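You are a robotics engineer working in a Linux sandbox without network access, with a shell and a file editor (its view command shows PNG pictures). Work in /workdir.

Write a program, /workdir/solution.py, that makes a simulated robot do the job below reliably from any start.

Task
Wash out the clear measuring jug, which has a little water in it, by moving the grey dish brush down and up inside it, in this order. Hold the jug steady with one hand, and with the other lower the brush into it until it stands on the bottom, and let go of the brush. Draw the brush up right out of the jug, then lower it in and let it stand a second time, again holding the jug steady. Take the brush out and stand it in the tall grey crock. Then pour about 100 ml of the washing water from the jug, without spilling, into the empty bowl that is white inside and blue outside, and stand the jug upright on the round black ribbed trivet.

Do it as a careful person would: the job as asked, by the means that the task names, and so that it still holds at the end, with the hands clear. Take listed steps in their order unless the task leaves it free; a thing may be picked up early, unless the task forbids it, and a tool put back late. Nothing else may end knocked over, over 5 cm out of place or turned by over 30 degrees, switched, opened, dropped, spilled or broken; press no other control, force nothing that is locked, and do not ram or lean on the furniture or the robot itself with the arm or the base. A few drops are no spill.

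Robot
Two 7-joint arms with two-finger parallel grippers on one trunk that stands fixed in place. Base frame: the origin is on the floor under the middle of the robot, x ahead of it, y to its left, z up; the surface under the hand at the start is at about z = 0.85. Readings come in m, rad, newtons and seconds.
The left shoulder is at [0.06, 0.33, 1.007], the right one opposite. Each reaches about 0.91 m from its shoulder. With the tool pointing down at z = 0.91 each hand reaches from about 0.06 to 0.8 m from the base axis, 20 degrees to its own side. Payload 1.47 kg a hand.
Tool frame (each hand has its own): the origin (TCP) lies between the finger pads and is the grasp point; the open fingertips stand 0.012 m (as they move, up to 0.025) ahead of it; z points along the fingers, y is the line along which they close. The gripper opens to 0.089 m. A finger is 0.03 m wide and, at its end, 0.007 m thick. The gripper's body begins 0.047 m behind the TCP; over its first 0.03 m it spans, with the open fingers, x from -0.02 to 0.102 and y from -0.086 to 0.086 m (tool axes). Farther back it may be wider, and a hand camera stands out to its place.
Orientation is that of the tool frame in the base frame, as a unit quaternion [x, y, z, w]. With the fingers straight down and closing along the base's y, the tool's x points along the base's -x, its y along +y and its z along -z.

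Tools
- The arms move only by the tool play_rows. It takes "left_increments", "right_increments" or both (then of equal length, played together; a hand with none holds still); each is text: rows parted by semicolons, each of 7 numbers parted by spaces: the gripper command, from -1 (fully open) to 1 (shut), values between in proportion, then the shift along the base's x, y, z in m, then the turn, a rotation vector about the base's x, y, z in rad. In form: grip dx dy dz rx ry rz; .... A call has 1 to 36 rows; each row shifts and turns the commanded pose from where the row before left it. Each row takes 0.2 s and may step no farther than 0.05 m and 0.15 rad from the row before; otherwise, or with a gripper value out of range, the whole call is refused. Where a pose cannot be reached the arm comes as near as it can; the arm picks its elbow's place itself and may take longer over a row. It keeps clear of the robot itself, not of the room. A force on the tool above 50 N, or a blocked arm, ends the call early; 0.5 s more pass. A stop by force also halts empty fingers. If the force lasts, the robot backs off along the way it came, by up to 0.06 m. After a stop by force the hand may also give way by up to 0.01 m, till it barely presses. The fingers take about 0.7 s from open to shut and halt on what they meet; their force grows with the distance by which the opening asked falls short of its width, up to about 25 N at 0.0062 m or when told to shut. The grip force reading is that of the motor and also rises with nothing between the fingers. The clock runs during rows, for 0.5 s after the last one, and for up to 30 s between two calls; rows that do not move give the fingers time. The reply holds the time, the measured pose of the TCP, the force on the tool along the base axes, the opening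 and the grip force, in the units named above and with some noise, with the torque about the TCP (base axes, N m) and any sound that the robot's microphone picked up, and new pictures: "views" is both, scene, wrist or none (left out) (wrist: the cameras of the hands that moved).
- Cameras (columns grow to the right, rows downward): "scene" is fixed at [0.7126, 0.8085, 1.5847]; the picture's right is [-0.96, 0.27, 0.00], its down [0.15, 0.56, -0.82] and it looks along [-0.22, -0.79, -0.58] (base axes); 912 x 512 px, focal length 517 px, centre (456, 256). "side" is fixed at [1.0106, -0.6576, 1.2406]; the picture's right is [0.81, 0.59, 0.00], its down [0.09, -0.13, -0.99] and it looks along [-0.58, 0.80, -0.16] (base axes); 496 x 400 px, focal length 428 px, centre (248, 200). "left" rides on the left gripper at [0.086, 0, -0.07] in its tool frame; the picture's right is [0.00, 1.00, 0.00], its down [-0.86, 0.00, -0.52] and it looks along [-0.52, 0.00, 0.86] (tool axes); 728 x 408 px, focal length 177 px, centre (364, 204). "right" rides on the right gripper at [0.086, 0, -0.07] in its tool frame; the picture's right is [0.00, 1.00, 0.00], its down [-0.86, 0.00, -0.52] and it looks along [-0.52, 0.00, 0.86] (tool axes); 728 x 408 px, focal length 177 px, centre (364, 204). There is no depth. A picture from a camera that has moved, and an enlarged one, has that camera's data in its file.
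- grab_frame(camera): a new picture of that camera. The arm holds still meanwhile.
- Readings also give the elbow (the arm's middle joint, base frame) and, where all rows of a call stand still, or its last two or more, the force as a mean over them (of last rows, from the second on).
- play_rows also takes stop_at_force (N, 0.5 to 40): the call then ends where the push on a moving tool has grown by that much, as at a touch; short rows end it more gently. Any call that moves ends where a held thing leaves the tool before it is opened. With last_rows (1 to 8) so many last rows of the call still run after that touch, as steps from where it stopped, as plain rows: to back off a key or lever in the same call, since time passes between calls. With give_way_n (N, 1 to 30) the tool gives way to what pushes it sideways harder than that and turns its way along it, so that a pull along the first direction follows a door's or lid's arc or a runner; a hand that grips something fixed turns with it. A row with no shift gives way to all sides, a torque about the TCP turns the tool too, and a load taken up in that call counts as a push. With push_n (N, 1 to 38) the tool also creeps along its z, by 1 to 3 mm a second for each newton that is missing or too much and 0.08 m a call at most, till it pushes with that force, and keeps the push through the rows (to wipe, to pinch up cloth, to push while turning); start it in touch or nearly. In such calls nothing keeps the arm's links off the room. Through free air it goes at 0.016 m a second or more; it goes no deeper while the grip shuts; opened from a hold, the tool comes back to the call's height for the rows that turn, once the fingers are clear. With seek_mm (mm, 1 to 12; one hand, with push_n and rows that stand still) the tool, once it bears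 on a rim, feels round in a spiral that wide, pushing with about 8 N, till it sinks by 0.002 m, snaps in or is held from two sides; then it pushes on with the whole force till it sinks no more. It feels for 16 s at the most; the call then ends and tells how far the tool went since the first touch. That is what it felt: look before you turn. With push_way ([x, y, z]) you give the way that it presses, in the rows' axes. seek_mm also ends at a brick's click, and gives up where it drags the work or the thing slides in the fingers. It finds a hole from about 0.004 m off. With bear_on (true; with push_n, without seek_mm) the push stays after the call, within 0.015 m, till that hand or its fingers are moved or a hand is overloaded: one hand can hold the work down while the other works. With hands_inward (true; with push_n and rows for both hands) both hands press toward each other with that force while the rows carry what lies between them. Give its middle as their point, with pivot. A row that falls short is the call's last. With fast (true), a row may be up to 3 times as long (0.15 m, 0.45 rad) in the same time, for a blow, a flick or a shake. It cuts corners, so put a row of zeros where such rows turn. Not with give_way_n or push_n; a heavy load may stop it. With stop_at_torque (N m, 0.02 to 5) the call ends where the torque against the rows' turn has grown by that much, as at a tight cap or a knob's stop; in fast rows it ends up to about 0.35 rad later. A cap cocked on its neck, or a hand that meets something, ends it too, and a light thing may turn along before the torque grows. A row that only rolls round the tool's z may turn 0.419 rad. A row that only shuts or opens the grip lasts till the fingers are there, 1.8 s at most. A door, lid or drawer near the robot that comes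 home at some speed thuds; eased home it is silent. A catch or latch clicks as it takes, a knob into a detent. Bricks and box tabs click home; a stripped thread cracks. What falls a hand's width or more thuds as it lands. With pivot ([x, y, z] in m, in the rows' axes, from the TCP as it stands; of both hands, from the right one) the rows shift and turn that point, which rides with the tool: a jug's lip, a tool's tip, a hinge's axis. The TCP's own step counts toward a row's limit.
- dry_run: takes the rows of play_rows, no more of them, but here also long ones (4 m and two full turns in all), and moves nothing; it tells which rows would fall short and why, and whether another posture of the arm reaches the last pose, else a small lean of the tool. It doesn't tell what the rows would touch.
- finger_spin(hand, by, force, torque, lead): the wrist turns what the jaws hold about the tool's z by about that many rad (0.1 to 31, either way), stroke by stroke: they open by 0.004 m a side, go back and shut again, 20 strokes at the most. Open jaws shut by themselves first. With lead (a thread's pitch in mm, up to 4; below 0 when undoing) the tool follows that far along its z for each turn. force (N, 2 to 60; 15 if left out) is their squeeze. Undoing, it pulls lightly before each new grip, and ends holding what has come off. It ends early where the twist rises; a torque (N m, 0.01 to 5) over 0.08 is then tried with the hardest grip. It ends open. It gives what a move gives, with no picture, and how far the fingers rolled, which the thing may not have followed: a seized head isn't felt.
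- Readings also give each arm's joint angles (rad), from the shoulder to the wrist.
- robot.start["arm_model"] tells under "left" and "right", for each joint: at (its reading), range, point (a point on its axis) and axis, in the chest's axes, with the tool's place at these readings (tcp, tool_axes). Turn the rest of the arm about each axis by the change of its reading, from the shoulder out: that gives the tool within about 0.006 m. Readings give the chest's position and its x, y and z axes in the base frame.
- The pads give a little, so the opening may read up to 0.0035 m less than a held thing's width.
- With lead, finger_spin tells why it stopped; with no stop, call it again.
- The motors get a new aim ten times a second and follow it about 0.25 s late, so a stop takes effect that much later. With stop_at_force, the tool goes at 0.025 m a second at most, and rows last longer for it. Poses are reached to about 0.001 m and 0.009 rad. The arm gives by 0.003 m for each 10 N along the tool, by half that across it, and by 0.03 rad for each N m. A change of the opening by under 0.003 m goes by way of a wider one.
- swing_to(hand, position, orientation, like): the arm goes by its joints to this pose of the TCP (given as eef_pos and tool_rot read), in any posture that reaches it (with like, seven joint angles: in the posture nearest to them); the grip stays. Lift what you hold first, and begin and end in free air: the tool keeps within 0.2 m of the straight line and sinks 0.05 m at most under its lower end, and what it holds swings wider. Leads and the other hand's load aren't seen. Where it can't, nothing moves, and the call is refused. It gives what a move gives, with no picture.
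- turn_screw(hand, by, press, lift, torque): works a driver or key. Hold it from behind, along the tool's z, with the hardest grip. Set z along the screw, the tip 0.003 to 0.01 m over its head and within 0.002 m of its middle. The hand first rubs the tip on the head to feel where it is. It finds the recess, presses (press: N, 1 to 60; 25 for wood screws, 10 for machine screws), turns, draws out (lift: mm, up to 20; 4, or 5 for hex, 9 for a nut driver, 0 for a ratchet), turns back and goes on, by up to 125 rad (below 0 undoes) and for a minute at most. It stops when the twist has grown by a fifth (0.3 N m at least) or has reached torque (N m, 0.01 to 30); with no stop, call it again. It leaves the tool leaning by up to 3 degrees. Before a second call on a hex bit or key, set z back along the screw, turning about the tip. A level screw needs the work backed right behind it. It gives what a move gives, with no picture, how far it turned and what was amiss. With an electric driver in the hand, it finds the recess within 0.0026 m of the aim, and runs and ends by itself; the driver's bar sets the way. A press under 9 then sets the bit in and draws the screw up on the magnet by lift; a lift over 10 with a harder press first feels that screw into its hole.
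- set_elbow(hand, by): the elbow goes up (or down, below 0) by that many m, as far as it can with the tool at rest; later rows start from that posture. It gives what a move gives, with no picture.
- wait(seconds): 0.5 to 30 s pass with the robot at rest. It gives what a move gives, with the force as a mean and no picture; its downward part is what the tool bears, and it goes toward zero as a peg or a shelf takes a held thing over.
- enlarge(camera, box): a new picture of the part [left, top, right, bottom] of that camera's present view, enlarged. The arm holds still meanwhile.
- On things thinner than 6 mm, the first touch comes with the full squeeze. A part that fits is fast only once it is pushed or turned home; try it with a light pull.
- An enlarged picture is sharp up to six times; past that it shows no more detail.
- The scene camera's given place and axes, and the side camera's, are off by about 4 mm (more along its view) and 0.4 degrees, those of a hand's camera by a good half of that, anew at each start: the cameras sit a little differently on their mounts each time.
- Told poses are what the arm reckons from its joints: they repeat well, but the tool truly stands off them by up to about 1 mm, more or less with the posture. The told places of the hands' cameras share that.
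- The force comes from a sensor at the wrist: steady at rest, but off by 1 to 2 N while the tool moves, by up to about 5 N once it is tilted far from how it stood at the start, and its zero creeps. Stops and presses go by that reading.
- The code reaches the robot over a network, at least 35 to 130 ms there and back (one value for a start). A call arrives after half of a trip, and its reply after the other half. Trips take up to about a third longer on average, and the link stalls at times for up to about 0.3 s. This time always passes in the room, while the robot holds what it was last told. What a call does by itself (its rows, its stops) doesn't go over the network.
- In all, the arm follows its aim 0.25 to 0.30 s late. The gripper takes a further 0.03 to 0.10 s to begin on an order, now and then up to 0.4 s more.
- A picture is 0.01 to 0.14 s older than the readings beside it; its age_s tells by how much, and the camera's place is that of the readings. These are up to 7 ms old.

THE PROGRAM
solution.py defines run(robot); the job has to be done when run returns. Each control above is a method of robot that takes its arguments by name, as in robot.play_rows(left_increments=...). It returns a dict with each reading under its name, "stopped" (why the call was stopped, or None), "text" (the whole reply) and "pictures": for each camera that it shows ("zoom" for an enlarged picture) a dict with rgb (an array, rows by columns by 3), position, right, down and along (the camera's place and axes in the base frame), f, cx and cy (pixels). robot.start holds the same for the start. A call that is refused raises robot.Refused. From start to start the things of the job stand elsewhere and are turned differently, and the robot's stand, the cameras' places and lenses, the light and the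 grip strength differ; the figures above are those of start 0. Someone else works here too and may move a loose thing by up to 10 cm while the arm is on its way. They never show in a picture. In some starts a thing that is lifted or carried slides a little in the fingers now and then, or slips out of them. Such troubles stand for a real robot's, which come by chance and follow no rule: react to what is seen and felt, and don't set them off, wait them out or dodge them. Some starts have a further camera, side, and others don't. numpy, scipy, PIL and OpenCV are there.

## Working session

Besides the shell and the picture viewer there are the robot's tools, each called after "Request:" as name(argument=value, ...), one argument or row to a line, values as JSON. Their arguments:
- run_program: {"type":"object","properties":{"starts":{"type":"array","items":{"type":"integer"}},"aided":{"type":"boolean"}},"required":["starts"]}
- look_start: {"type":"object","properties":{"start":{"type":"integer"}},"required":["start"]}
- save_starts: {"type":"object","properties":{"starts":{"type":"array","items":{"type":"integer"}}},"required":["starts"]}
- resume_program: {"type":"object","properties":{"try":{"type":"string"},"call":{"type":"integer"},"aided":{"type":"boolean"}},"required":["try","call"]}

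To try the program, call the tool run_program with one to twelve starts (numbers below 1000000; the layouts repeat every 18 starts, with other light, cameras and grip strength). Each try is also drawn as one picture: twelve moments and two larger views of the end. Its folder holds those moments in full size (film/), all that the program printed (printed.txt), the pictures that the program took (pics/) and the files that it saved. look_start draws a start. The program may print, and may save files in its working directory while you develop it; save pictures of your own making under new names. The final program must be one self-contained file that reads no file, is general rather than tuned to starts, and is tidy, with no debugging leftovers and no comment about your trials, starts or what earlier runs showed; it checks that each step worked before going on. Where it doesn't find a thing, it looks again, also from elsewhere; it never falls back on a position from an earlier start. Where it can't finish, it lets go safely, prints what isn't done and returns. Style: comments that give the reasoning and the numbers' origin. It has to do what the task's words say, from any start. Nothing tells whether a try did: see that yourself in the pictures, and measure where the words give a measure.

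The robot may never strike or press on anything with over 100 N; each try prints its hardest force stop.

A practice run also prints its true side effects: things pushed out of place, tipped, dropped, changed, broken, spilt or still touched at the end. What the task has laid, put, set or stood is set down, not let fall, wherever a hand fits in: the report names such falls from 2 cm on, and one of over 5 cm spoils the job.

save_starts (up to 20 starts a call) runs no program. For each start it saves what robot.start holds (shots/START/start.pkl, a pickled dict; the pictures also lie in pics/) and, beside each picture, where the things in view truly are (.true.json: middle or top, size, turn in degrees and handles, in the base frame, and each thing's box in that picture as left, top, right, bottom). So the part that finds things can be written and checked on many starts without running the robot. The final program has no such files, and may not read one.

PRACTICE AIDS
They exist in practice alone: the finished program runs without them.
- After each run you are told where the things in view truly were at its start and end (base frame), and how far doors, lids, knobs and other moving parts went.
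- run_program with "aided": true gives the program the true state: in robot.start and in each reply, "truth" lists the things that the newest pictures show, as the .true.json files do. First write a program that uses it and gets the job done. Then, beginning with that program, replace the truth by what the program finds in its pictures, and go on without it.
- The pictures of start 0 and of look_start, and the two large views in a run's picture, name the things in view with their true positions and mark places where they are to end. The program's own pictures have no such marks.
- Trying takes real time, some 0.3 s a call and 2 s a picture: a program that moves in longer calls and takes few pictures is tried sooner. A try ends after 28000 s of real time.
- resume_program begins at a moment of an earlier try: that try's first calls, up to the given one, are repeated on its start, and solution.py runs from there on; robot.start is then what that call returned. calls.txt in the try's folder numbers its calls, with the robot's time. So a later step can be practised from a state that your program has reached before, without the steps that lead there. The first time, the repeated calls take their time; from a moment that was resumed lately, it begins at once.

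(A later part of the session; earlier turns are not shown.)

```bash
cd /workdir; cat src/0_head.py src/1_things.py src/2_arm.py
```

```text
"""Wash the measuring jug with the dish brush, pour 100 ml off and stand the jug on the trivet.

The things are found by matching their outlines to the edges in the pictures, and are looked at
again from close by before each grasp and each placing. Every move is chosen from many
candidates by playing it through on a model of the arms. Lengths are in m, angles in rad, and a
pose is a 4 x 4 matrix in the base frame.
"""
import itertools
from collections import namedtuple
from contextlib import suppress
from copy import copy
from functools import lru_cache

import cv2
import numpy as np
from scipy.linalg import block_diag
from scipy.spatial.transform import Rotation

X, Y, Z = np.eye(3)
DEG = np.pi / 180
TABLE = 0.85


class Trouble(Exception):
    """A step did not work; the message says what is amiss."""


class NoWay(Trouble):
    """None of the moves that were considered is within reach and clear of the things."""


# ---------------------------------------------------------------------------------------------
# Poses
# ---------------------------------------------------------------------------------------------

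def norm(v):
    return np.linalg.norm(v, axis=-1)


def unit(v):
    return v / (norm(v)[..., None] + 1e-12)


def heading(angle):
    return np.stack([np.cos(angle), np.sin(angle), 0 * angle], -1)


def bearing(v):
    return np.arctan2(v[1], v[0])


def wrap(angle):
    return (angle + np.pi) % (2 * np.pi) - np.pi


def shift(v):
    v = np.asarray(v, float)
    pose = np.tile(np.eye(4), v.shape[:-1] + (1, 1))
    pose[..., :3, 3] = v
    return pose


def turn(rotation_vector):
    pose = shift(np.zeros_like(rotation_vector))
    pose[..., :3, :3] = Rotation.from_rotvec(rotation_vector).as_matrix()
    return pose


def standing(xy, yaw=0.0, z=TABLE):
    return shift([xy[0], xy[1], z]) @ turn(Z * yaw)


def upright(pose):
    return standing(place(pose), bearing(pose[:3, 0]))


def tool_pose(position, along, closing):
    pose = shift(position)
    pose[:3, :3] = np.column_stack([np.cross(closing, along), closing, along])
    return pose


def place(pose):
    return pose[..., :3, 3]


def inverse(pose):
    return np.linalg.inv(pose)


def carry(pose, points):
    """Points (n, 3) given in the frame of one pose or of many, in the base frame."""
    return points @ pose[..., :3, :3].swapaxes(-1, -2) + pose[..., None, :3, 3]


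def difference(a, b):
    """The shift and the rotation vector, in base axes, that lead from pose a to pose b."""
    rotation = b[..., :3, :3] @ a[..., :3, :3].swapaxes(-1, -2)
    return place(b) - place(a), Rotation.from_matrix(rotation).as_rotvec()


def between(a, b, stride, swing):
    """Poses on the straight way from a (left out) to b, at most stride m and swing rad apart."""
    move, rotation = difference(a, b)
    count = int(np.ceil(max(norm(move).max() / stride, norm(rotation).max() / swing, 1)))
    poses = []
    for part in np.arange(1, count + 1) / count:
        pose = turn(rotation * part) @ a
        pose[..., :3, 3] = place(a) + move * part
        poses.append(pose)
    return poses


def circle(radius, z, count):
    return heading(np.arange(count) * 2 * np.pi / count) * radius + Z * z


# ---------------------------------------------------------------------------------------------
# The things' shapes, measured on enlarged pictures. A thing's frame has its origin on the
# counter under its middle and z up; x points to the jug's handle and to the brush's head.
# ---------------------------------------------------------------------------------------------

JUG_HEIGHT, JUG_RIM, JUG_FOOT = 0.145, 0.060, 0.0495
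JUG_LIP = np.array([-0.072, 0, JUG_HEIGHT])
HANDLE_REACH = 0.095
CROCK_HEIGHT, CROCK_RIM = 0.160, 0.060
BOWL_HEIGHT, BOWL_RIM = 0.068, 0.074
# The inside of the bowl: heights, and the radii there.
BOWL_WALL = ((0.008, 0.0106, 0.0168, 0.023, 0.0284, 0.036), (0.028, 0.0332, 0.0414, 0.0485, 0.0532, 0.0583))
TRIVET_HEIGHT, TRIVET_RIM = 0.018, 0.089

# The hollows that the brush stands in: height and inner radius of the floor, then of the rim.
HOLLOWS = {"jug": (0.0045, 0.047, JUG_HEIGHT, 0.0575), "crock": (0.008, 0.052, CROCK_HEIGHT, 0.054)}

# Upright cylinders that hold each standing thing: x in its frame, radius, height.
COLUMNS = {
    "jug": [(0, JUG_RIM, JUG_HEIGHT), (-0.055, 0.017, JUG_HEIGHT), (0.07, 0.013, 0.137),
            (0.088, 0.013, 0.137)],
    "crock": [(0, CROCK_RIM, CROCK_HEIGHT)],
    "bowl": [(0, BOWL_RIM, BOWL_HEIGHT)],
    "trivet": [(0, TRIVET_RIM, TRIVET_HEIGHT)]}

# Sections of the brush's handle: x, height of the middle, half width, half thickness.
BRUSH_SECTIONS = np.array([
    (-0.115, 0.0065, 0.011, 0.007), (-0.09, 0.008, 0.0125, 0.0075), (-0.06, 0.011, 0.0125, 0.008),
    (-0.03, 0.016, 0.0115, 0.0075), (0, 0.023, 0.009, 0.0065), (0.03, 0.029, 0.008, 0.0055),
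    (0.06, 0.032, 0.009, 0.005), (0.08, 0.0315, 0.01, 0.005)])
BRUSH_HEAD = shift([0.096, 0, 0.028]) @ turn(Y * -12 * DEG)
HEAD_RADIUS, BRISTLE_RADIUS, BRISTLE_LENGTH = 0.021, 0.025, 0.024
BRUSH_HOLE = np.array([-0.1135, 0, 0.0065])
# As near to the brush's middle as leaves the 0.03 m wide fingers clear of the crock's rim.
BRUSH_GRIP = -0.078


def brush_section(x):
    return [np.interp(x, BRUSH_SECTIONS[:, 0], BRUSH_SECTIONS[:, k]) for k in (1, 2, 3)]


def brush_spine(x):
    return np.stack([x, 0 * x, brush_section(x)[0]], -1)


def brush_skin():
    """Points on the surface of the head with its bristles, and of the handle."""
    head = carry(BRUSH_HEAD, np.vstack([circle(HEAD_RADIUS, 0.005, 16),
                                        circle(BRISTLE_RADIUS, -BRISTLE_LENGTH, 16)]))
    rings = []
    for x in np.arange(-0.12, 0.08, 0.003):
        z, width, thickness = brush_section(x)
        rings.append(circle(1, 0, 12)[:, [2, 0, 1]] * [0, width, thickness] + [x, 0, z])
    return head, np.vstack(rings)


HEAD_SKIN, HANDLE_SKIN = brush_skin()

# Balls (x, y, z, radius) round the things that are carried.
LOAD_BALLS = {
    "brush": np.vstack([np.c_[brush_spine(np.arange(-0.113, 0.08, 0.022)), np.full(9, 0.014)],
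                        [0.098, 0, 0.018, 0.03]]),
    "jug": np.vstack([np.c_[circle(r - 0.012, z, 8), np.full(8, 0.016)]
                      for r, z in ((JUG_FOOT, 0.012), (JUG_RIM, 0.133))]
                     + [[0, 0, 0.07, 0.058], [*JUG_LIP, 0.003]]
                     + [[HANDLE_REACH - 0.003, 0, z, 0.013] for z in (0.037, 0.122)])}

# The brush as it hangs: the middle of the head at the origin, the grip straight above it, and
# its back towards +x.
HEAD_MIDDLE, GRIP_POINT = HEAD_SKIN.mean(0), brush_spine(np.array(BRUSH_GRIP))
HANGING = inverse(tool_pose(HEAD_MIDDLE, unit(GRIP_POINT - HEAD_MIDDLE), Y))


@lru_cache
def leaning_brush(hollow, roll):
    """The brush at rest in a hollow, leaning towards +x with its back rolled away from that side:
    the head on the floor and at the far wall, the handle at the near rim, each with 2 mm of air,
    so that it has nowhere to fall when it is let go."""
    floor, low_radius, top, top_radius = HOLLOWS[hollow]

    def room(points):
        radius = np.interp(points[:, 2], [floor, top], [low_radius, top_radius]) - 0.002
        return np.sqrt(np.maximum(radius ** 2 - points[:, 1] ** 2, 0))

    for lean in np.arange(45, 0, -0.5) * DEG:
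        pose = turn(Y * lean) @ turn(Z * roll) @ HANGING
        pose[2, 3] += floor + 0.002 - carry(pose, HEAD_SKIN)[:, 2].min()
        head = carry(pose, HEAD_SKIN)
        pose[0, 3] -= (head[:, 0] + room(head)).min()
        handle = carry(pose, HANDLE_SKIN)
        if (room(handle) > handle[:, 0])[handle[:, 2] < top].all():
            break
    return pose


def lying_brush(roll):
    """The brush rolled over on the counter, resting on its head and its tail."""
    rolled = turn(X * roll)
    head, tail = (carry(rolled, points)[:, 2].min() for points in (HEAD_SKIN, HANDLE_SKIN[:12]))
    pose = turn(Y * (head - tail) / (HEAD_MIDDLE - BRUSH_HOLE)[0]) @ rolled
    return raised(pose, -carry(pose, np.vstack([HEAD_SKIN, HANDLE_SKIN]))[:, 2].min())


def brush_grasp(brush, slant, roll):
    """The tool on the brush's handle, slanted towards the head, with the camera on the tail's
    side. It goes as deep as leaves the pads' lowest corner 1.5 mm above the counter."""
    pose = (brush @ shift(GRIP_POINT) @ turn(X * roll)
            @ tool_pose(np.zeros(3), X * np.sin(slant) - Z * np.cos(slant), Y))
    corners = np.array(list(itertools.product((-0.015, 0.015), (-0.035, 0.035), [fingertip(0.02)])))
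    lack = TABLE + 0.0015 - carry(pose, corners)[:, 2].min()
    return backed(pose, max(0.01, lack / max(-pose[2, 2], 0.1)))


def handle_grasp(pitch, side=1):
    """The tool in the jug's frame, pointing at the jug and down by pitch, with the pads on the
    edges of the handle. With side 1 the camera is on top and looks into the jug."""
    along = -X * np.cos(pitch) - Z * np.sin(pitch)
    # A steep hand has to take the handle higher up, or its body would sit on the bend.
    steep = np.clip((pitch - 45 * DEG) / (45 * DEG), 0, 1)
    middle = np.array([HANDLE_REACH - 0.003 * steep, 0, 0.1 + 0.015 * steep])
    return tool_pose(middle - along * 0.006, along, Y * side)


def rim_grasp(where, lean, side):
    """The tool in the jug's frame, pinching the wall from above and leaning along the rim."""
    along = Y * np.sin(lean) - Z * np.cos(lean)
    taper = np.arctan2(JUG_RIM - JUG_FOOT, JUG_HEIGHT)
    return (turn(Z * where) @ shift([JUG_RIM - 0.002, 0, JUG_HEIGHT]) @ turn(Y * taper)
            @ tool_pose(-Z * 0.009 - along * 0.008, along, X * side))


def backed(pose, distance):
    return pose @ shift(-Z * distance)


def raised(pose, height):
    return shift(Z * height) @ pose


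def pouring(bowl, side, tilt):
    """The jug tilted over the bowl from that side. The lip stays 0.015 m short of the bowl's
    middle, where the stream lands, and as low as leaves the jug's foot 0.09 m above the counter."""
    height = np.interp(tilt / DEG, [0, 30, 60, 70, 80], [0.29, 0.23, 0.148, 0.122, 0.1])
    return standing(place(bowl), side) @ shift([0.015, 0, height]) @ turn(Y * -tilt) @ shift(-JUG_LIP)


def tilt_that_leaves(ml):
    """From the volume of the jug's cone that lies below the level of its lip."""
    return np.interp(ml, [0, 2, 20, 38, 60, 98, 143], [88, 85, 82, 80, 78, 75, 72]) * DEG


# ---------------------------------------------------------------------------------------------
# Model of an arm
# ---------------------------------------------------------------------------------------------

FULL_GAP = 0.089

# Balls that cover the links as the pictures show them: the number of the joint that carries
# the ball, its place from the shoulder with all joints at zero (arm straight up), its radius.
LINK_BALLS = np.array([
    (1, 0, 0, -0.18, 0.065), (1, 0, 0, -0.09, 0.065), (1, 0, 0, 0, 0.068),
    (2, 0, 0.065, 0, 0.06), (2, 0, 0.05, 0.09, 0.06), (2, 0, 0, 0.16, 0.06),
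    (3, 0.02, 0, 0.23, 0.06), (3, 0.052, 0, 0.293, 0.06),
    (4, 0.052, 0.07, 0.293, 0.058), (4, 0, 0.045, 0.35, 0.058), (4, -0.025, 0, 0.41, 0.055),
    (5, -0.025, 0, 0.49, 0.055), (5, -0.025, -0.04, 0.56, 0.05), (5, -0.025, -0.055, 0.63, 0.048),
    (6, -0.025, 0, 0.636, 0.05), (6, -0.101, 0, 0.63, 0.052), (6, -0.101, 0, 0.68, 0.047),
    (7, -0.101, 0, 0.725, 0.052)])


def fingertip(gap):
    """How far the fingertips stand ahead of the TCP: they swing on links of 0.055 m, from the
    0.012 m given for the open hand to 0.025 m."""
    return np.sqrt(0.055 ** 2 - (gap / 2 - 0.009) ** 2) - 0.030


def hand_balls(gap):
    """Balls (x, y, z, radius) in the tool frame round the gripper at this opening."""
    tip, half = fingertip(gap), gap / 2
    balls = [(0.086, 0, -0.072, 0.022), (0.055, 0, -0.1, 0.018), (-0.04, 0, -0.095, 0.03)]
    for side in (-1, 1):
        balls += [(0, side * 0.018, -0.12, 0.042), (0, side * 0.022, -0.08, 0.036),
                  (0, side * (half + 0.022), tip - 0.064, 0.022),
                  (0, side * (half + 0.006), tip - 0.032, 0.016)]
        balls += [(x, side * (half + 0.003), tip - 0.008, 0.009) for x in (-0.008, 0.008)]
    return np.array(balls)


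def hand_hulls(gap):
    """The corners of fingers, knuckles, body and camera: closer than the balls, for what they
    hide in the pictures."""
    tip, half = fingertip(gap), gap / 2
    finger = [(half, tip + 0.002), (half + 0.01, tip + 0.002), (half, tip - 0.042),
              (half + 0.022, tip - 0.042)]
    knuckle = [(half + 0.004, tip - 0.036), (half + 0.02, tip - 0.036), (half + 0.04, tip - 0.055),
               (half + 0.04, tip - 0.07), (0.045, -0.1), (0.012, -0.08)]
    hulls = [[(x, side * y, z) for y, z in part for x in (-0.017, 0.017)]
             for part in (finger, knuckle) for side in (-1, 1)]
    hulls.append([(x, side * y, z) for y, z in ((0.03, -0.05), (0.055, -0.08), (0.055, -0.17))
                  for x in (-0.039, 0.039) for side in (-1, 1)])
    hulls.append(list(itertools.product((0.06, 0.105), (-0.02, 0.02), (-0.1, -0.055))))
    return [np.array(hull) for hull in hulls]


class Arm:
    """Kinematics from robot.start["arm_model"], for many postures at once."""

    def __init__(self, model, chest):
        self.low, self.high = np.array(model["range"]).T
        # The arm is stretched at 0.4 rad of the elbow; the controller does not bend it further.
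        self.low[3] = 0.55
        self.points = np.array(model["point"]) + chest
        self.axes = unit(np.array(model["axis"]))
        self.tool = shift(np.array(model["tcp"]) + chest)
        self.tool[:3, :3] = Rotation.from_matrix(np.array(model["tool_axes"]).T).as_matrix()
        _, self.tool, self.points, self.axes = self.links(-np.array(model["at"]))
        self.shoulder = self.points[0]

    def links(self, q):
        """How each link has moved from its zero, the tool's pose, the joints' places and axes."""
        moved, frames = np.eye(4), []
        for angle, point, axis in zip(np.moveaxis(q, -1, 0), self.points, self.axes):
            twist = np.zeros((4, 4))
            twist[:3, :3] = np.cross(np.eye(3), axis)
            twist[:3, 3] = np.cross(point, axis)
            angle = np.asarray(angle)[..., None, None]
            moved = moved @ (np.eye(4) + np.sin(angle) * twist
                             + (1 - np.cos(angle)) * (twist @ twist))
            frames.append(moved)
        frames = np.stack(frames, -3)
        points = np.einsum("...kij,kj->...ki", frames[..., :3, :3], self.points) + place(frames)
        axes = np.einsum("...kij,kj->...ki", frames[..., :3, :3], self.axes)
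        return frames, moved @ self.tool, points, axes

    def step(self, q, goal, damping=1e-5):
        """The least change of the joints that leads to the goal, which is how the robot itself
        follows rows, and the distance that was left."""
        _, tool, points, axes = self.links(q)
        r = goal[..., :3, :3] @ tool[..., :3, :3].swapaxes(-1, -2)
        sine = (r[..., [2, 0, 1], [1, 2, 0]] - r[..., [1, 2, 0], [2, 0, 1]]) / 2
        angle = np.arctan2(norm(sine), (np.einsum("...ii", r) - 1) / 2)
        error = np.concatenate([place(goal) - place(tool), unit(sine) * angle[..., None]], -1)
        rates = np.concatenate([np.cross(axes, place(tool)[..., None, :] - points), axes], -1)
        square = rates.swapaxes(-1, -2) @ rates + damping * np.eye(6)
        return (rates @ np.linalg.solve(square, error[..., None]))[..., 0], norm(error)

    def solve(self, q, goal):
        """Postures that reach the goals from the guesses q, and which of them are usable."""
        for damping in np.geomspace(0.05, 1e-5, 18):
            change, error = self.step(q, goal, damping)
            q = q + change / np.maximum(1, norm(change))[..., None]
        middle = (self.low + self.high) / 2
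        q = middle + wrap(q - middle)
        return q, (error < 0.002) & (self.slack(q) > 0)

    def slack(self, q):
        """How far the joint nearest to its end stands from it."""
        return np.minimum(q - self.low, self.high - q).min(-1)

    def link_balls(self, q):
        """The middles of the links' balls, and the tool's pose."""
        frames, tool, _, _ = self.links(q)
        frames = frames[..., LINK_BALLS[:, 0].astype(int) - 1, :, :]
        at_zero = LINK_BALLS[:, 1:4] + self.shoulder
        return np.einsum("...kij,kj->...ki", frames[..., :3, :3], at_zero) + place(frames), tool
```

```bash
cd /workdir; cat src/3_hand.py
```

```text
# ---------------------------------------------------------------------------------------------
# Planning and moving
# ---------------------------------------------------------------------------------------------

# The longest shift and turn of a row (the robot allows 0.05 m and 0.15 rad).
BRISK, STEADY, GENTLE, CREEPING = (0.04, 0.13), (0.028, 0.09), (0.01, 0.05), (0.0025, 0.02)
POURING = (0.01, 0.02)
THINNEST = {"brush": 0.009, "jug": 0.0012}
Plan = namedtuple("Plan", "way first last cost")   # first and last are postures
IS_FINGER = hand_balls(0)[:, 3] < 0.017


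def distances(a, b):
    """Between each of the points a (..., n, 3) and each of the points b (..., m, 3)."""
    square = ((a * a).sum(-1)[..., None] + (b * b).sum(-1)[..., None, :]
              - 2 * a @ b.swapaxes(-1, -2))
    return np.sqrt(np.maximum(square, 0))


def tool_balls(tool, gap, load, hold):
    """The middles and radii of the balls round the gripper and, if it has one, round its load."""
    own, more = hand_balls(gap), LOAD_BALLS.get(load, np.zeros((0, 4)))
    middles = np.concatenate([carry(tool, own[:, :3]), carry(tool @ hold, more[:, :3])], -2)
    return middles, np.r_[own[:, 3], more[:, 3]]


class Hand:
    """One arm with its gripper: its readings, the choice of its moves, and the moves."""

    def __init__(self, robot, name, readings, things):
        self.robot, self.name, self.readings, self.things = robot, name, readings, things
        self.arm = Arm(readings["arm_model"][name], np.array(readings["chest position"]))
        self.side = np.sign(self.arm.shoulder[1])
        self.other = None
        self.command = -1.0
        self.load = None        # the name of the thing that is carried
        self.hold = np.eye(4)   # its pose in the tool frame
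        self.way_out = None     # where it backs off to from among the things
        self.random = np.random.default_rng(0)

    @property
    def pose(self):
        pose = shift(self.readings[self.name + "_eef_pos"])
        pose[:3, :3] = Rotation.from_quat(self.readings[self.name + "_tool_rot"]).as_matrix()
        return pose

    @property
    def q(self):
        return np.array(self.readings[self.name + "_joint angles"])

    @property
    def gap(self):
        return self.readings[self.name + "_finger_gap"]

    def balls(self):
        """The middles and radii of the balls round the whole arm as it stands."""
        middles, radii = tool_balls(self.pose, self.gap, self.load, self.hold)
        return np.vstack([self.arm.link_balls(self.q)[0], middles]), np.r_[LINK_BALLS[:, 4], radii]

    def hulls(self):
        """Clouds of points whose hulls make up the arm as it stands."""
        globe = np.vstack([circle(np.cos(a), np.sin(a), 10) for a in np.linspace(-1.3, 1.3, 6)])
        links = zip(self.arm.link_balls(self.q)[0], LINK_BALLS[:, 4])
        return ([middle + globe * radius for middle, radius in links]
                + [carry(self.pose, hull) for hull in hand_hulls(self.gap)])

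    def clearances(self, middles, load, near):
        """How far points are from each obstacle."""
        x, y, z = np.moveaxis(middles, -1, 0)
        # Things that are no part of the job are not searched for. Those among the job's things
        # are low (dishes, cutlery, a tray); tall ones (tins, cartons) stand behind them.
        back = max(pose[0, 3] for pose in self.things.values()) + 0.13 if self.things else 0
        gaps = {"counter": z - TABLE - (0 if "counter" in near else 0.06),
                "back": np.maximum(back - x, z - TABLE - 0.22),
                "pole": np.hypot(x + 0.1, y) - 0.06}
        for name, pose in self.things.items():
            if name in (load, self.load, self.other.load):
                continue
            if name == "brush":
                balls = LOAD_BALLS[name]
                gaps[name] = (distances(middles, carry(pose, balls[:, :3])) - balls[:, 3]).min(-1)
                continue
            gaps[name] = np.inf
            for offset, radius, height in COLUMNS[name]:
                foot = carry(pose, X[None] * offset)[0]
                out, up = np.hypot(x - foot[0], y - foot[1]) - radius, z - foot[2] - height
                gap = np.where((out > 0) & (up > 0), np.hypot(out, up), np.maximum(out, up))
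                gaps[name] = np.minimum(gaps[name], gap)
        others, radii = self.other.balls()
        # Where the other arm is, is known to 1 mm: it needs less of a margin.
        gaps["other arm"] = (distances(middles, others) - radii).min(-1) + 0.007
        return gaps

    def spare(self, middles, radii, load, near=(), touching=None):
        """The room that balls have beyond their safety margin; below 0 they are too close. The
        things named in near get no margin, and the balls marked as touching may meet them."""
        least = np.inf
        for name, gap in self.clearances(middles, load, near).items():
            if name in near:
                # Room towards what the hand works on is scarce by nature: it counts fourfold.
                gap = np.where(touching, np.inf, 4 * (gap - radii))
            else:
                gap = gap - radii - 0.012
            least = np.minimum(least, gap.min(-1))
        return least

    def tool_spare(self, tool, gap, load, hold, near=()):
        middles, radii = tool_balls(tool, gap, load, hold)
        touching = np.r_[IS_FINGER, np.ones(len(radii) - len(IS_FINGER), bool)]
        return self.spare(middles, radii, load, near, touching)

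    def arm_spare(self, q, load, hold):
        """The same for the links, and for the wrist, hand and load towards their own arm."""
        middles, tool = self.arm.link_balls(q)
        radii = LINK_BALLS[:, 4]
        ends, sizes = tool_balls(tool, FULL_GAP, load, hold)
        ends = np.concatenate([middles[..., 13:, :], ends[..., sizes > 0.01, :]], -2)
        gaps = (distances(ends, middles[..., :12, :]) - radii[:12]
                - np.r_[radii[13:], sizes[sizes > 0.01]][:, None])
        own = np.minimum(gaps[..., :7].min((-1, -2)), 3 * gaps[..., 5:, 7:].min((-1, -2)))
        return np.minimum(own, self.spare(middles[..., 5:, :], radii[5:] + 0.01, load))

    def plans(self, ways, costs, gaps, near, switch=np.inf, start=None):
        """Those of the ways (lists of tool poses, joined by straight lines) that the arm can
        follow, each in its best posture, the best first. gaps gives the opening on the way to each
        pose. At the pose numbered switch the hand lets its load go, or takes up the first thing in
        near. start is the only posture to try."""
        ways, costs = np.array(ways), np.array(costs, float)
        holds, later = np.tile(self.hold, (len(ways), 1, 1)), None
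        if not self.load and switch < len(gaps):
            holds, later = inverse(ways[:, switch]) @ self.things[near[0]], near[0]
        loads = [self.load if k <= switch else later for k in range(len(gaps))]
        for k in range(start is not None, len(gaps)):
            clear = self.tool_spare(ways[:, k], gaps[k], loads[k], holds, near) > 0
            ways, costs, holds = ways[clear], costs[clear], holds[clear]
        if not len(ways):
            return []
        path = [(0, ways[:, 0])] if start is None else []
        for k in range(1, len(gaps)):
            path += [(k, poses) for poses in between(ways[:, k - 1], ways[:, k], 0.04, 0.16)]
        spare = np.min([self.tool_spare(poses, gaps[k], loads[k], holds, near)
                        for k, poses in path], 0)
        which = np.flatnonzero(spare > 0)
        if start is None:
            which = np.repeat(which, int(np.clip(2000 // max(len(which), 1), 5, 120)))
            q, usable = self.arm.solve(self.guesses(len(which)), ways[which, 0])
            q, which = q[usable], which[usable]
        else:
            q = np.tile(start, (len(which), 1))
        first, spare = q, spare[which]
        slack, effort = np.full(len(q), np.inf), np.zeros(len(q))
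        for k, poses in path:
            if not len(q):
                return []
            change = self.arm.step(q, poses[which])[0]
            rest, error = self.arm.step(q + change, poses[which])
            q = q + change + rest
            effort = effort + norm(change) ** 2
            slack = np.minimum(slack, self.arm.slack(q))
            spare = np.minimum(spare, self.arm_spare(q, loads[k], holds[which]))
            # A big change of the joints for one small step marks a singular posture.
            good = (spare > 0) & (slack > 0.04) & (error < 0.04) & (norm(change) < 0.75)
            q, first, which, spare, slack, effort = (
                a[good] for a in (q, first, which, spare, slack, effort))
        total = (costs[which] + 2 * np.exp(-spare / 0.015) + 2 * np.exp(-slack / 0.2)
                 + 0.25 * effort + 0.12 * norm(first - self.q))
        order = np.argsort(total)
        order = order[np.sort(np.unique(which[order], return_index=True)[1])]
        return [Plan(ways[which[k]], first[k], q[k], total[k]) for k in order]

    def begin(self, ways, costs, gaps, near, switch=np.inf, sequel=lambda plan: 0):
        """Go to the first pose of the best way, and return that way. One that begins close by
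        is reached in a straight line, which also keeps the jug upright; else the arm takes the
        posture that suits the way best. sequel gives the cost of what has to follow a plan."""
        def ranked(plans):
            rated = ((plan.cost + sequel(plan), plan) for plan in plans[:25])
            usable = itertools.islice((pair for pair in rated if pair[0] < np.inf), 4)
            return [plan for _, plan in sorted(usable, key=lambda pair: pair[0])]

        move, rotation = difference(self.pose, np.array(ways)[:, 0])
        close = (norm(move) < 0.13) & (norm(rotation) < 0.7) & (costs < np.min(costs) + 2)
        close = np.flatnonzero(close | (self.load == "jug"))
        if len(close):
            for plan in ranked(self.plans(
                    [[self.pose, *ways[k]] for k in close], (costs + 0.5 * norm(rotation))[close],
                    [self.gap, *gaps], near, switch + 1, self.q)):
                self.move((plan.way[1], STEADY))
                return plan.way[1:]
        for plan in ranked(self.plans(ways, costs, gaps, near, switch)):
            route = self.route(plan.first)
            if route:
                self.travel(route)
                return plan.way
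        raise NoWay(f"the {self.name} hand cannot get to the {near[0]}")

    def after(self, plan, gap):
        """A stand-in for this hand as it would be at the end of a plan."""
        twin = copy(self)
        twin.readings = {
            self.name + "_eef_pos": place(plan.way[-1]), self.name + "_finger_gap": gap,
            self.name + "_tool_rot": Rotation.from_matrix(plan.way[-1, :3, :3]).as_quat(),
            self.name + "_joint angles": plan.last}
        return twin

    def guesses(self, count):
        """Postures to solve from: some like the present one, the others with the elbow up."""
        q = self.random.uniform([-2, -1.3, -1.3, 0.9, -2.5, -0.5, -3],
                                [2, 0.7, 1.3, 2.4, 2.5, 2.4, 3], (count, 7))
        q[::4] = self.q + self.random.normal(0, 0.3, q[::4].shape)
        return q

    def route(self, goal):
        """Postures between which the arm can go straight by its joints, ending with the goal."""
        start = self.q

        def spare(q):
            tool = self.arm.links(q)[1]
            room = np.minimum(self.tool_spare(tool, self.gap, self.load, self.hold),
                              self.arm_spare(q, self.load, self.hold))
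            if self.load == "jug":
                room = np.where((tool @ self.hold)[..., 2, 2] > np.cos(15 * DEG), room, -1)
            return room

        def clear(a, b, count):
            q = a[:, None] + (b - a)[:, None] * np.linspace(0, 1, count)[:, None]
            # The way keeps 0.02 m more than the margin, except close to ends that have less.
            need = np.minimum(0.02, np.minimum(ends[0] + 0.05 * norm(q - start),
                                               ends[1] + 0.05 * norm(q - goal)))
            return (spare(q) > need).all(1)

        ends = spare(np.array([start, goal])) - 0.004
        if clear(start[None], goal[None], 60)[0]:
            return [goal]
        for spread, parts in itertools.product((0.3, 0.6, 1.0, 1.5), ([0.5], [0.1, 0.9])):
            vias = (start + (goal - start) * np.array(parts)[:, None]
                    + self.random.normal(0, spread, (250, len(parts), 7)))
            vias = np.clip(vias, self.arm.low + 0.15, self.arm.high - 0.15)
            routes = np.concatenate([np.tile(start, (250, 1, 1)), vias,
                                     np.tile(goal, (250, 1, 1))], 1)
            routes = routes[np.argsort(norm(np.diff(routes, axis=1)).sum(1))]
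            for count, keep in ((8, 250), (50, 20)):
                routes = routes[:keep]
                for k in range(len(parts) + 1):
                    routes = routes[clear(routes[:, k], routes[:, k + 1], count)]
            if len(routes):
                return list(routes[0, 1:])
        return []

    def travel(self, todo):
        while todo:
            tools = self.arm.links(np.linspace(self.q, todo[0], 15))[1]
            line = np.linspace(place(tools[0]), place(tools[-1]), 15)
            # swing_to takes the straight way by the joints only while the tool keeps within
            # 0.2 m of the straight line and sinks less than 0.05 m: longer ways are halved.
            if (norm(place(tools) - line).max() > 0.14
                    or tools[:, 2, 3].min() < line[:, 2].min() - 0.03):
                todo.insert(0, (self.q + todo[0]) / 2)
                continue
            q = todo.pop(0)
            self.call("swing_to", hand=self.name, position=place(tools[-1]).tolist(), like=q.tolist(),
                      orientation=Rotation.from_matrix(tools[-1, :3, :3]).as_quat().tolist())
            if np.abs(self.q - q).max() > 0.3:
                raise Trouble(f"the {self.name} arm did not take the posture asked for")

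    def call(self, control, **arguments):
        try:
            self.readings.update(getattr(self.robot, control)(**arguments))
        except self.robot.Refused as refusal:
            raise Trouble(f"{control} was refused: {refusal}") from None
        if self.load:
            self.things[self.load] = self.pose @ self.hold
            if self.gap < THINNEST[self.load]:
                name, self.load = self.load, None
                raise Trouble(f"the {name} slipped out of the {self.name} hand")
        if self.readings["stopped"]:
            raise Trouble(self.readings["stopped"])

    def play(self, rows, **options):
        for k in range(0, len(rows), 36):
            text = "; ".join(" ".join(f"{value:.5f}" for value in (self.command, *row))
                             for row in rows[k:k + 36])
            self.call("play_rows", **{self.name + "_increments": text}, **options)

    def move(self, *legs, **options):
        """Go in straight lines; each leg is a pose and a pace."""
        poses = [self.pose]
        for goal, pace in legs:
            poses += between(poses[-1], goal, *pace)
        rows = [np.concatenate(difference(a, b)) for a, b in zip(poses, poses[1:])]
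        if np.abs(rows).sum() > 0.003:
            self.play(rows, **options)
        move, rotation = difference(self.pose, poses[-1])
        if norm(move) > 0.008 or norm(rotation) > 0.05:
            raise Trouble(f"the {self.name} hand fell short of its goal")

    def touch_down(self, depth):
        """Lower the load by at most that much; tells whether it came to stand on something.
        2.5 N is just above the error of the force reading while the tool moves."""
        try:
            self.move((raised(self.pose, -depth), CREEPING), stop_at_force=2.5)
        except Trouble as stop:
            if "as much as was asked" in str(stop):
                return True
            raise
        return False

    def set_gap(self, gap):
        command, self.command = self.command, 1 - 2 * gap / FULL_GAP
        if command != self.command or abs(self.gap - gap) > 0.005:
            self.play(np.zeros((2, 6)))

    def grip(self, name):
        """Shut the fingers. All that they are to take is between 0.003 and 0.025 m thick."""
        self.set_gap(0)
        if not THINNEST[name] < self.gap < 0.03:
            raise Trouble(f"the {self.name} hand missed the {name}")

    def take(self, name):
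        self.grip(name)
        self.load, self.hold = name, inverse(self.pose) @ self.things[name]

    def let_go(self, gap):
        self.load = None
        self.set_gap(gap)
```

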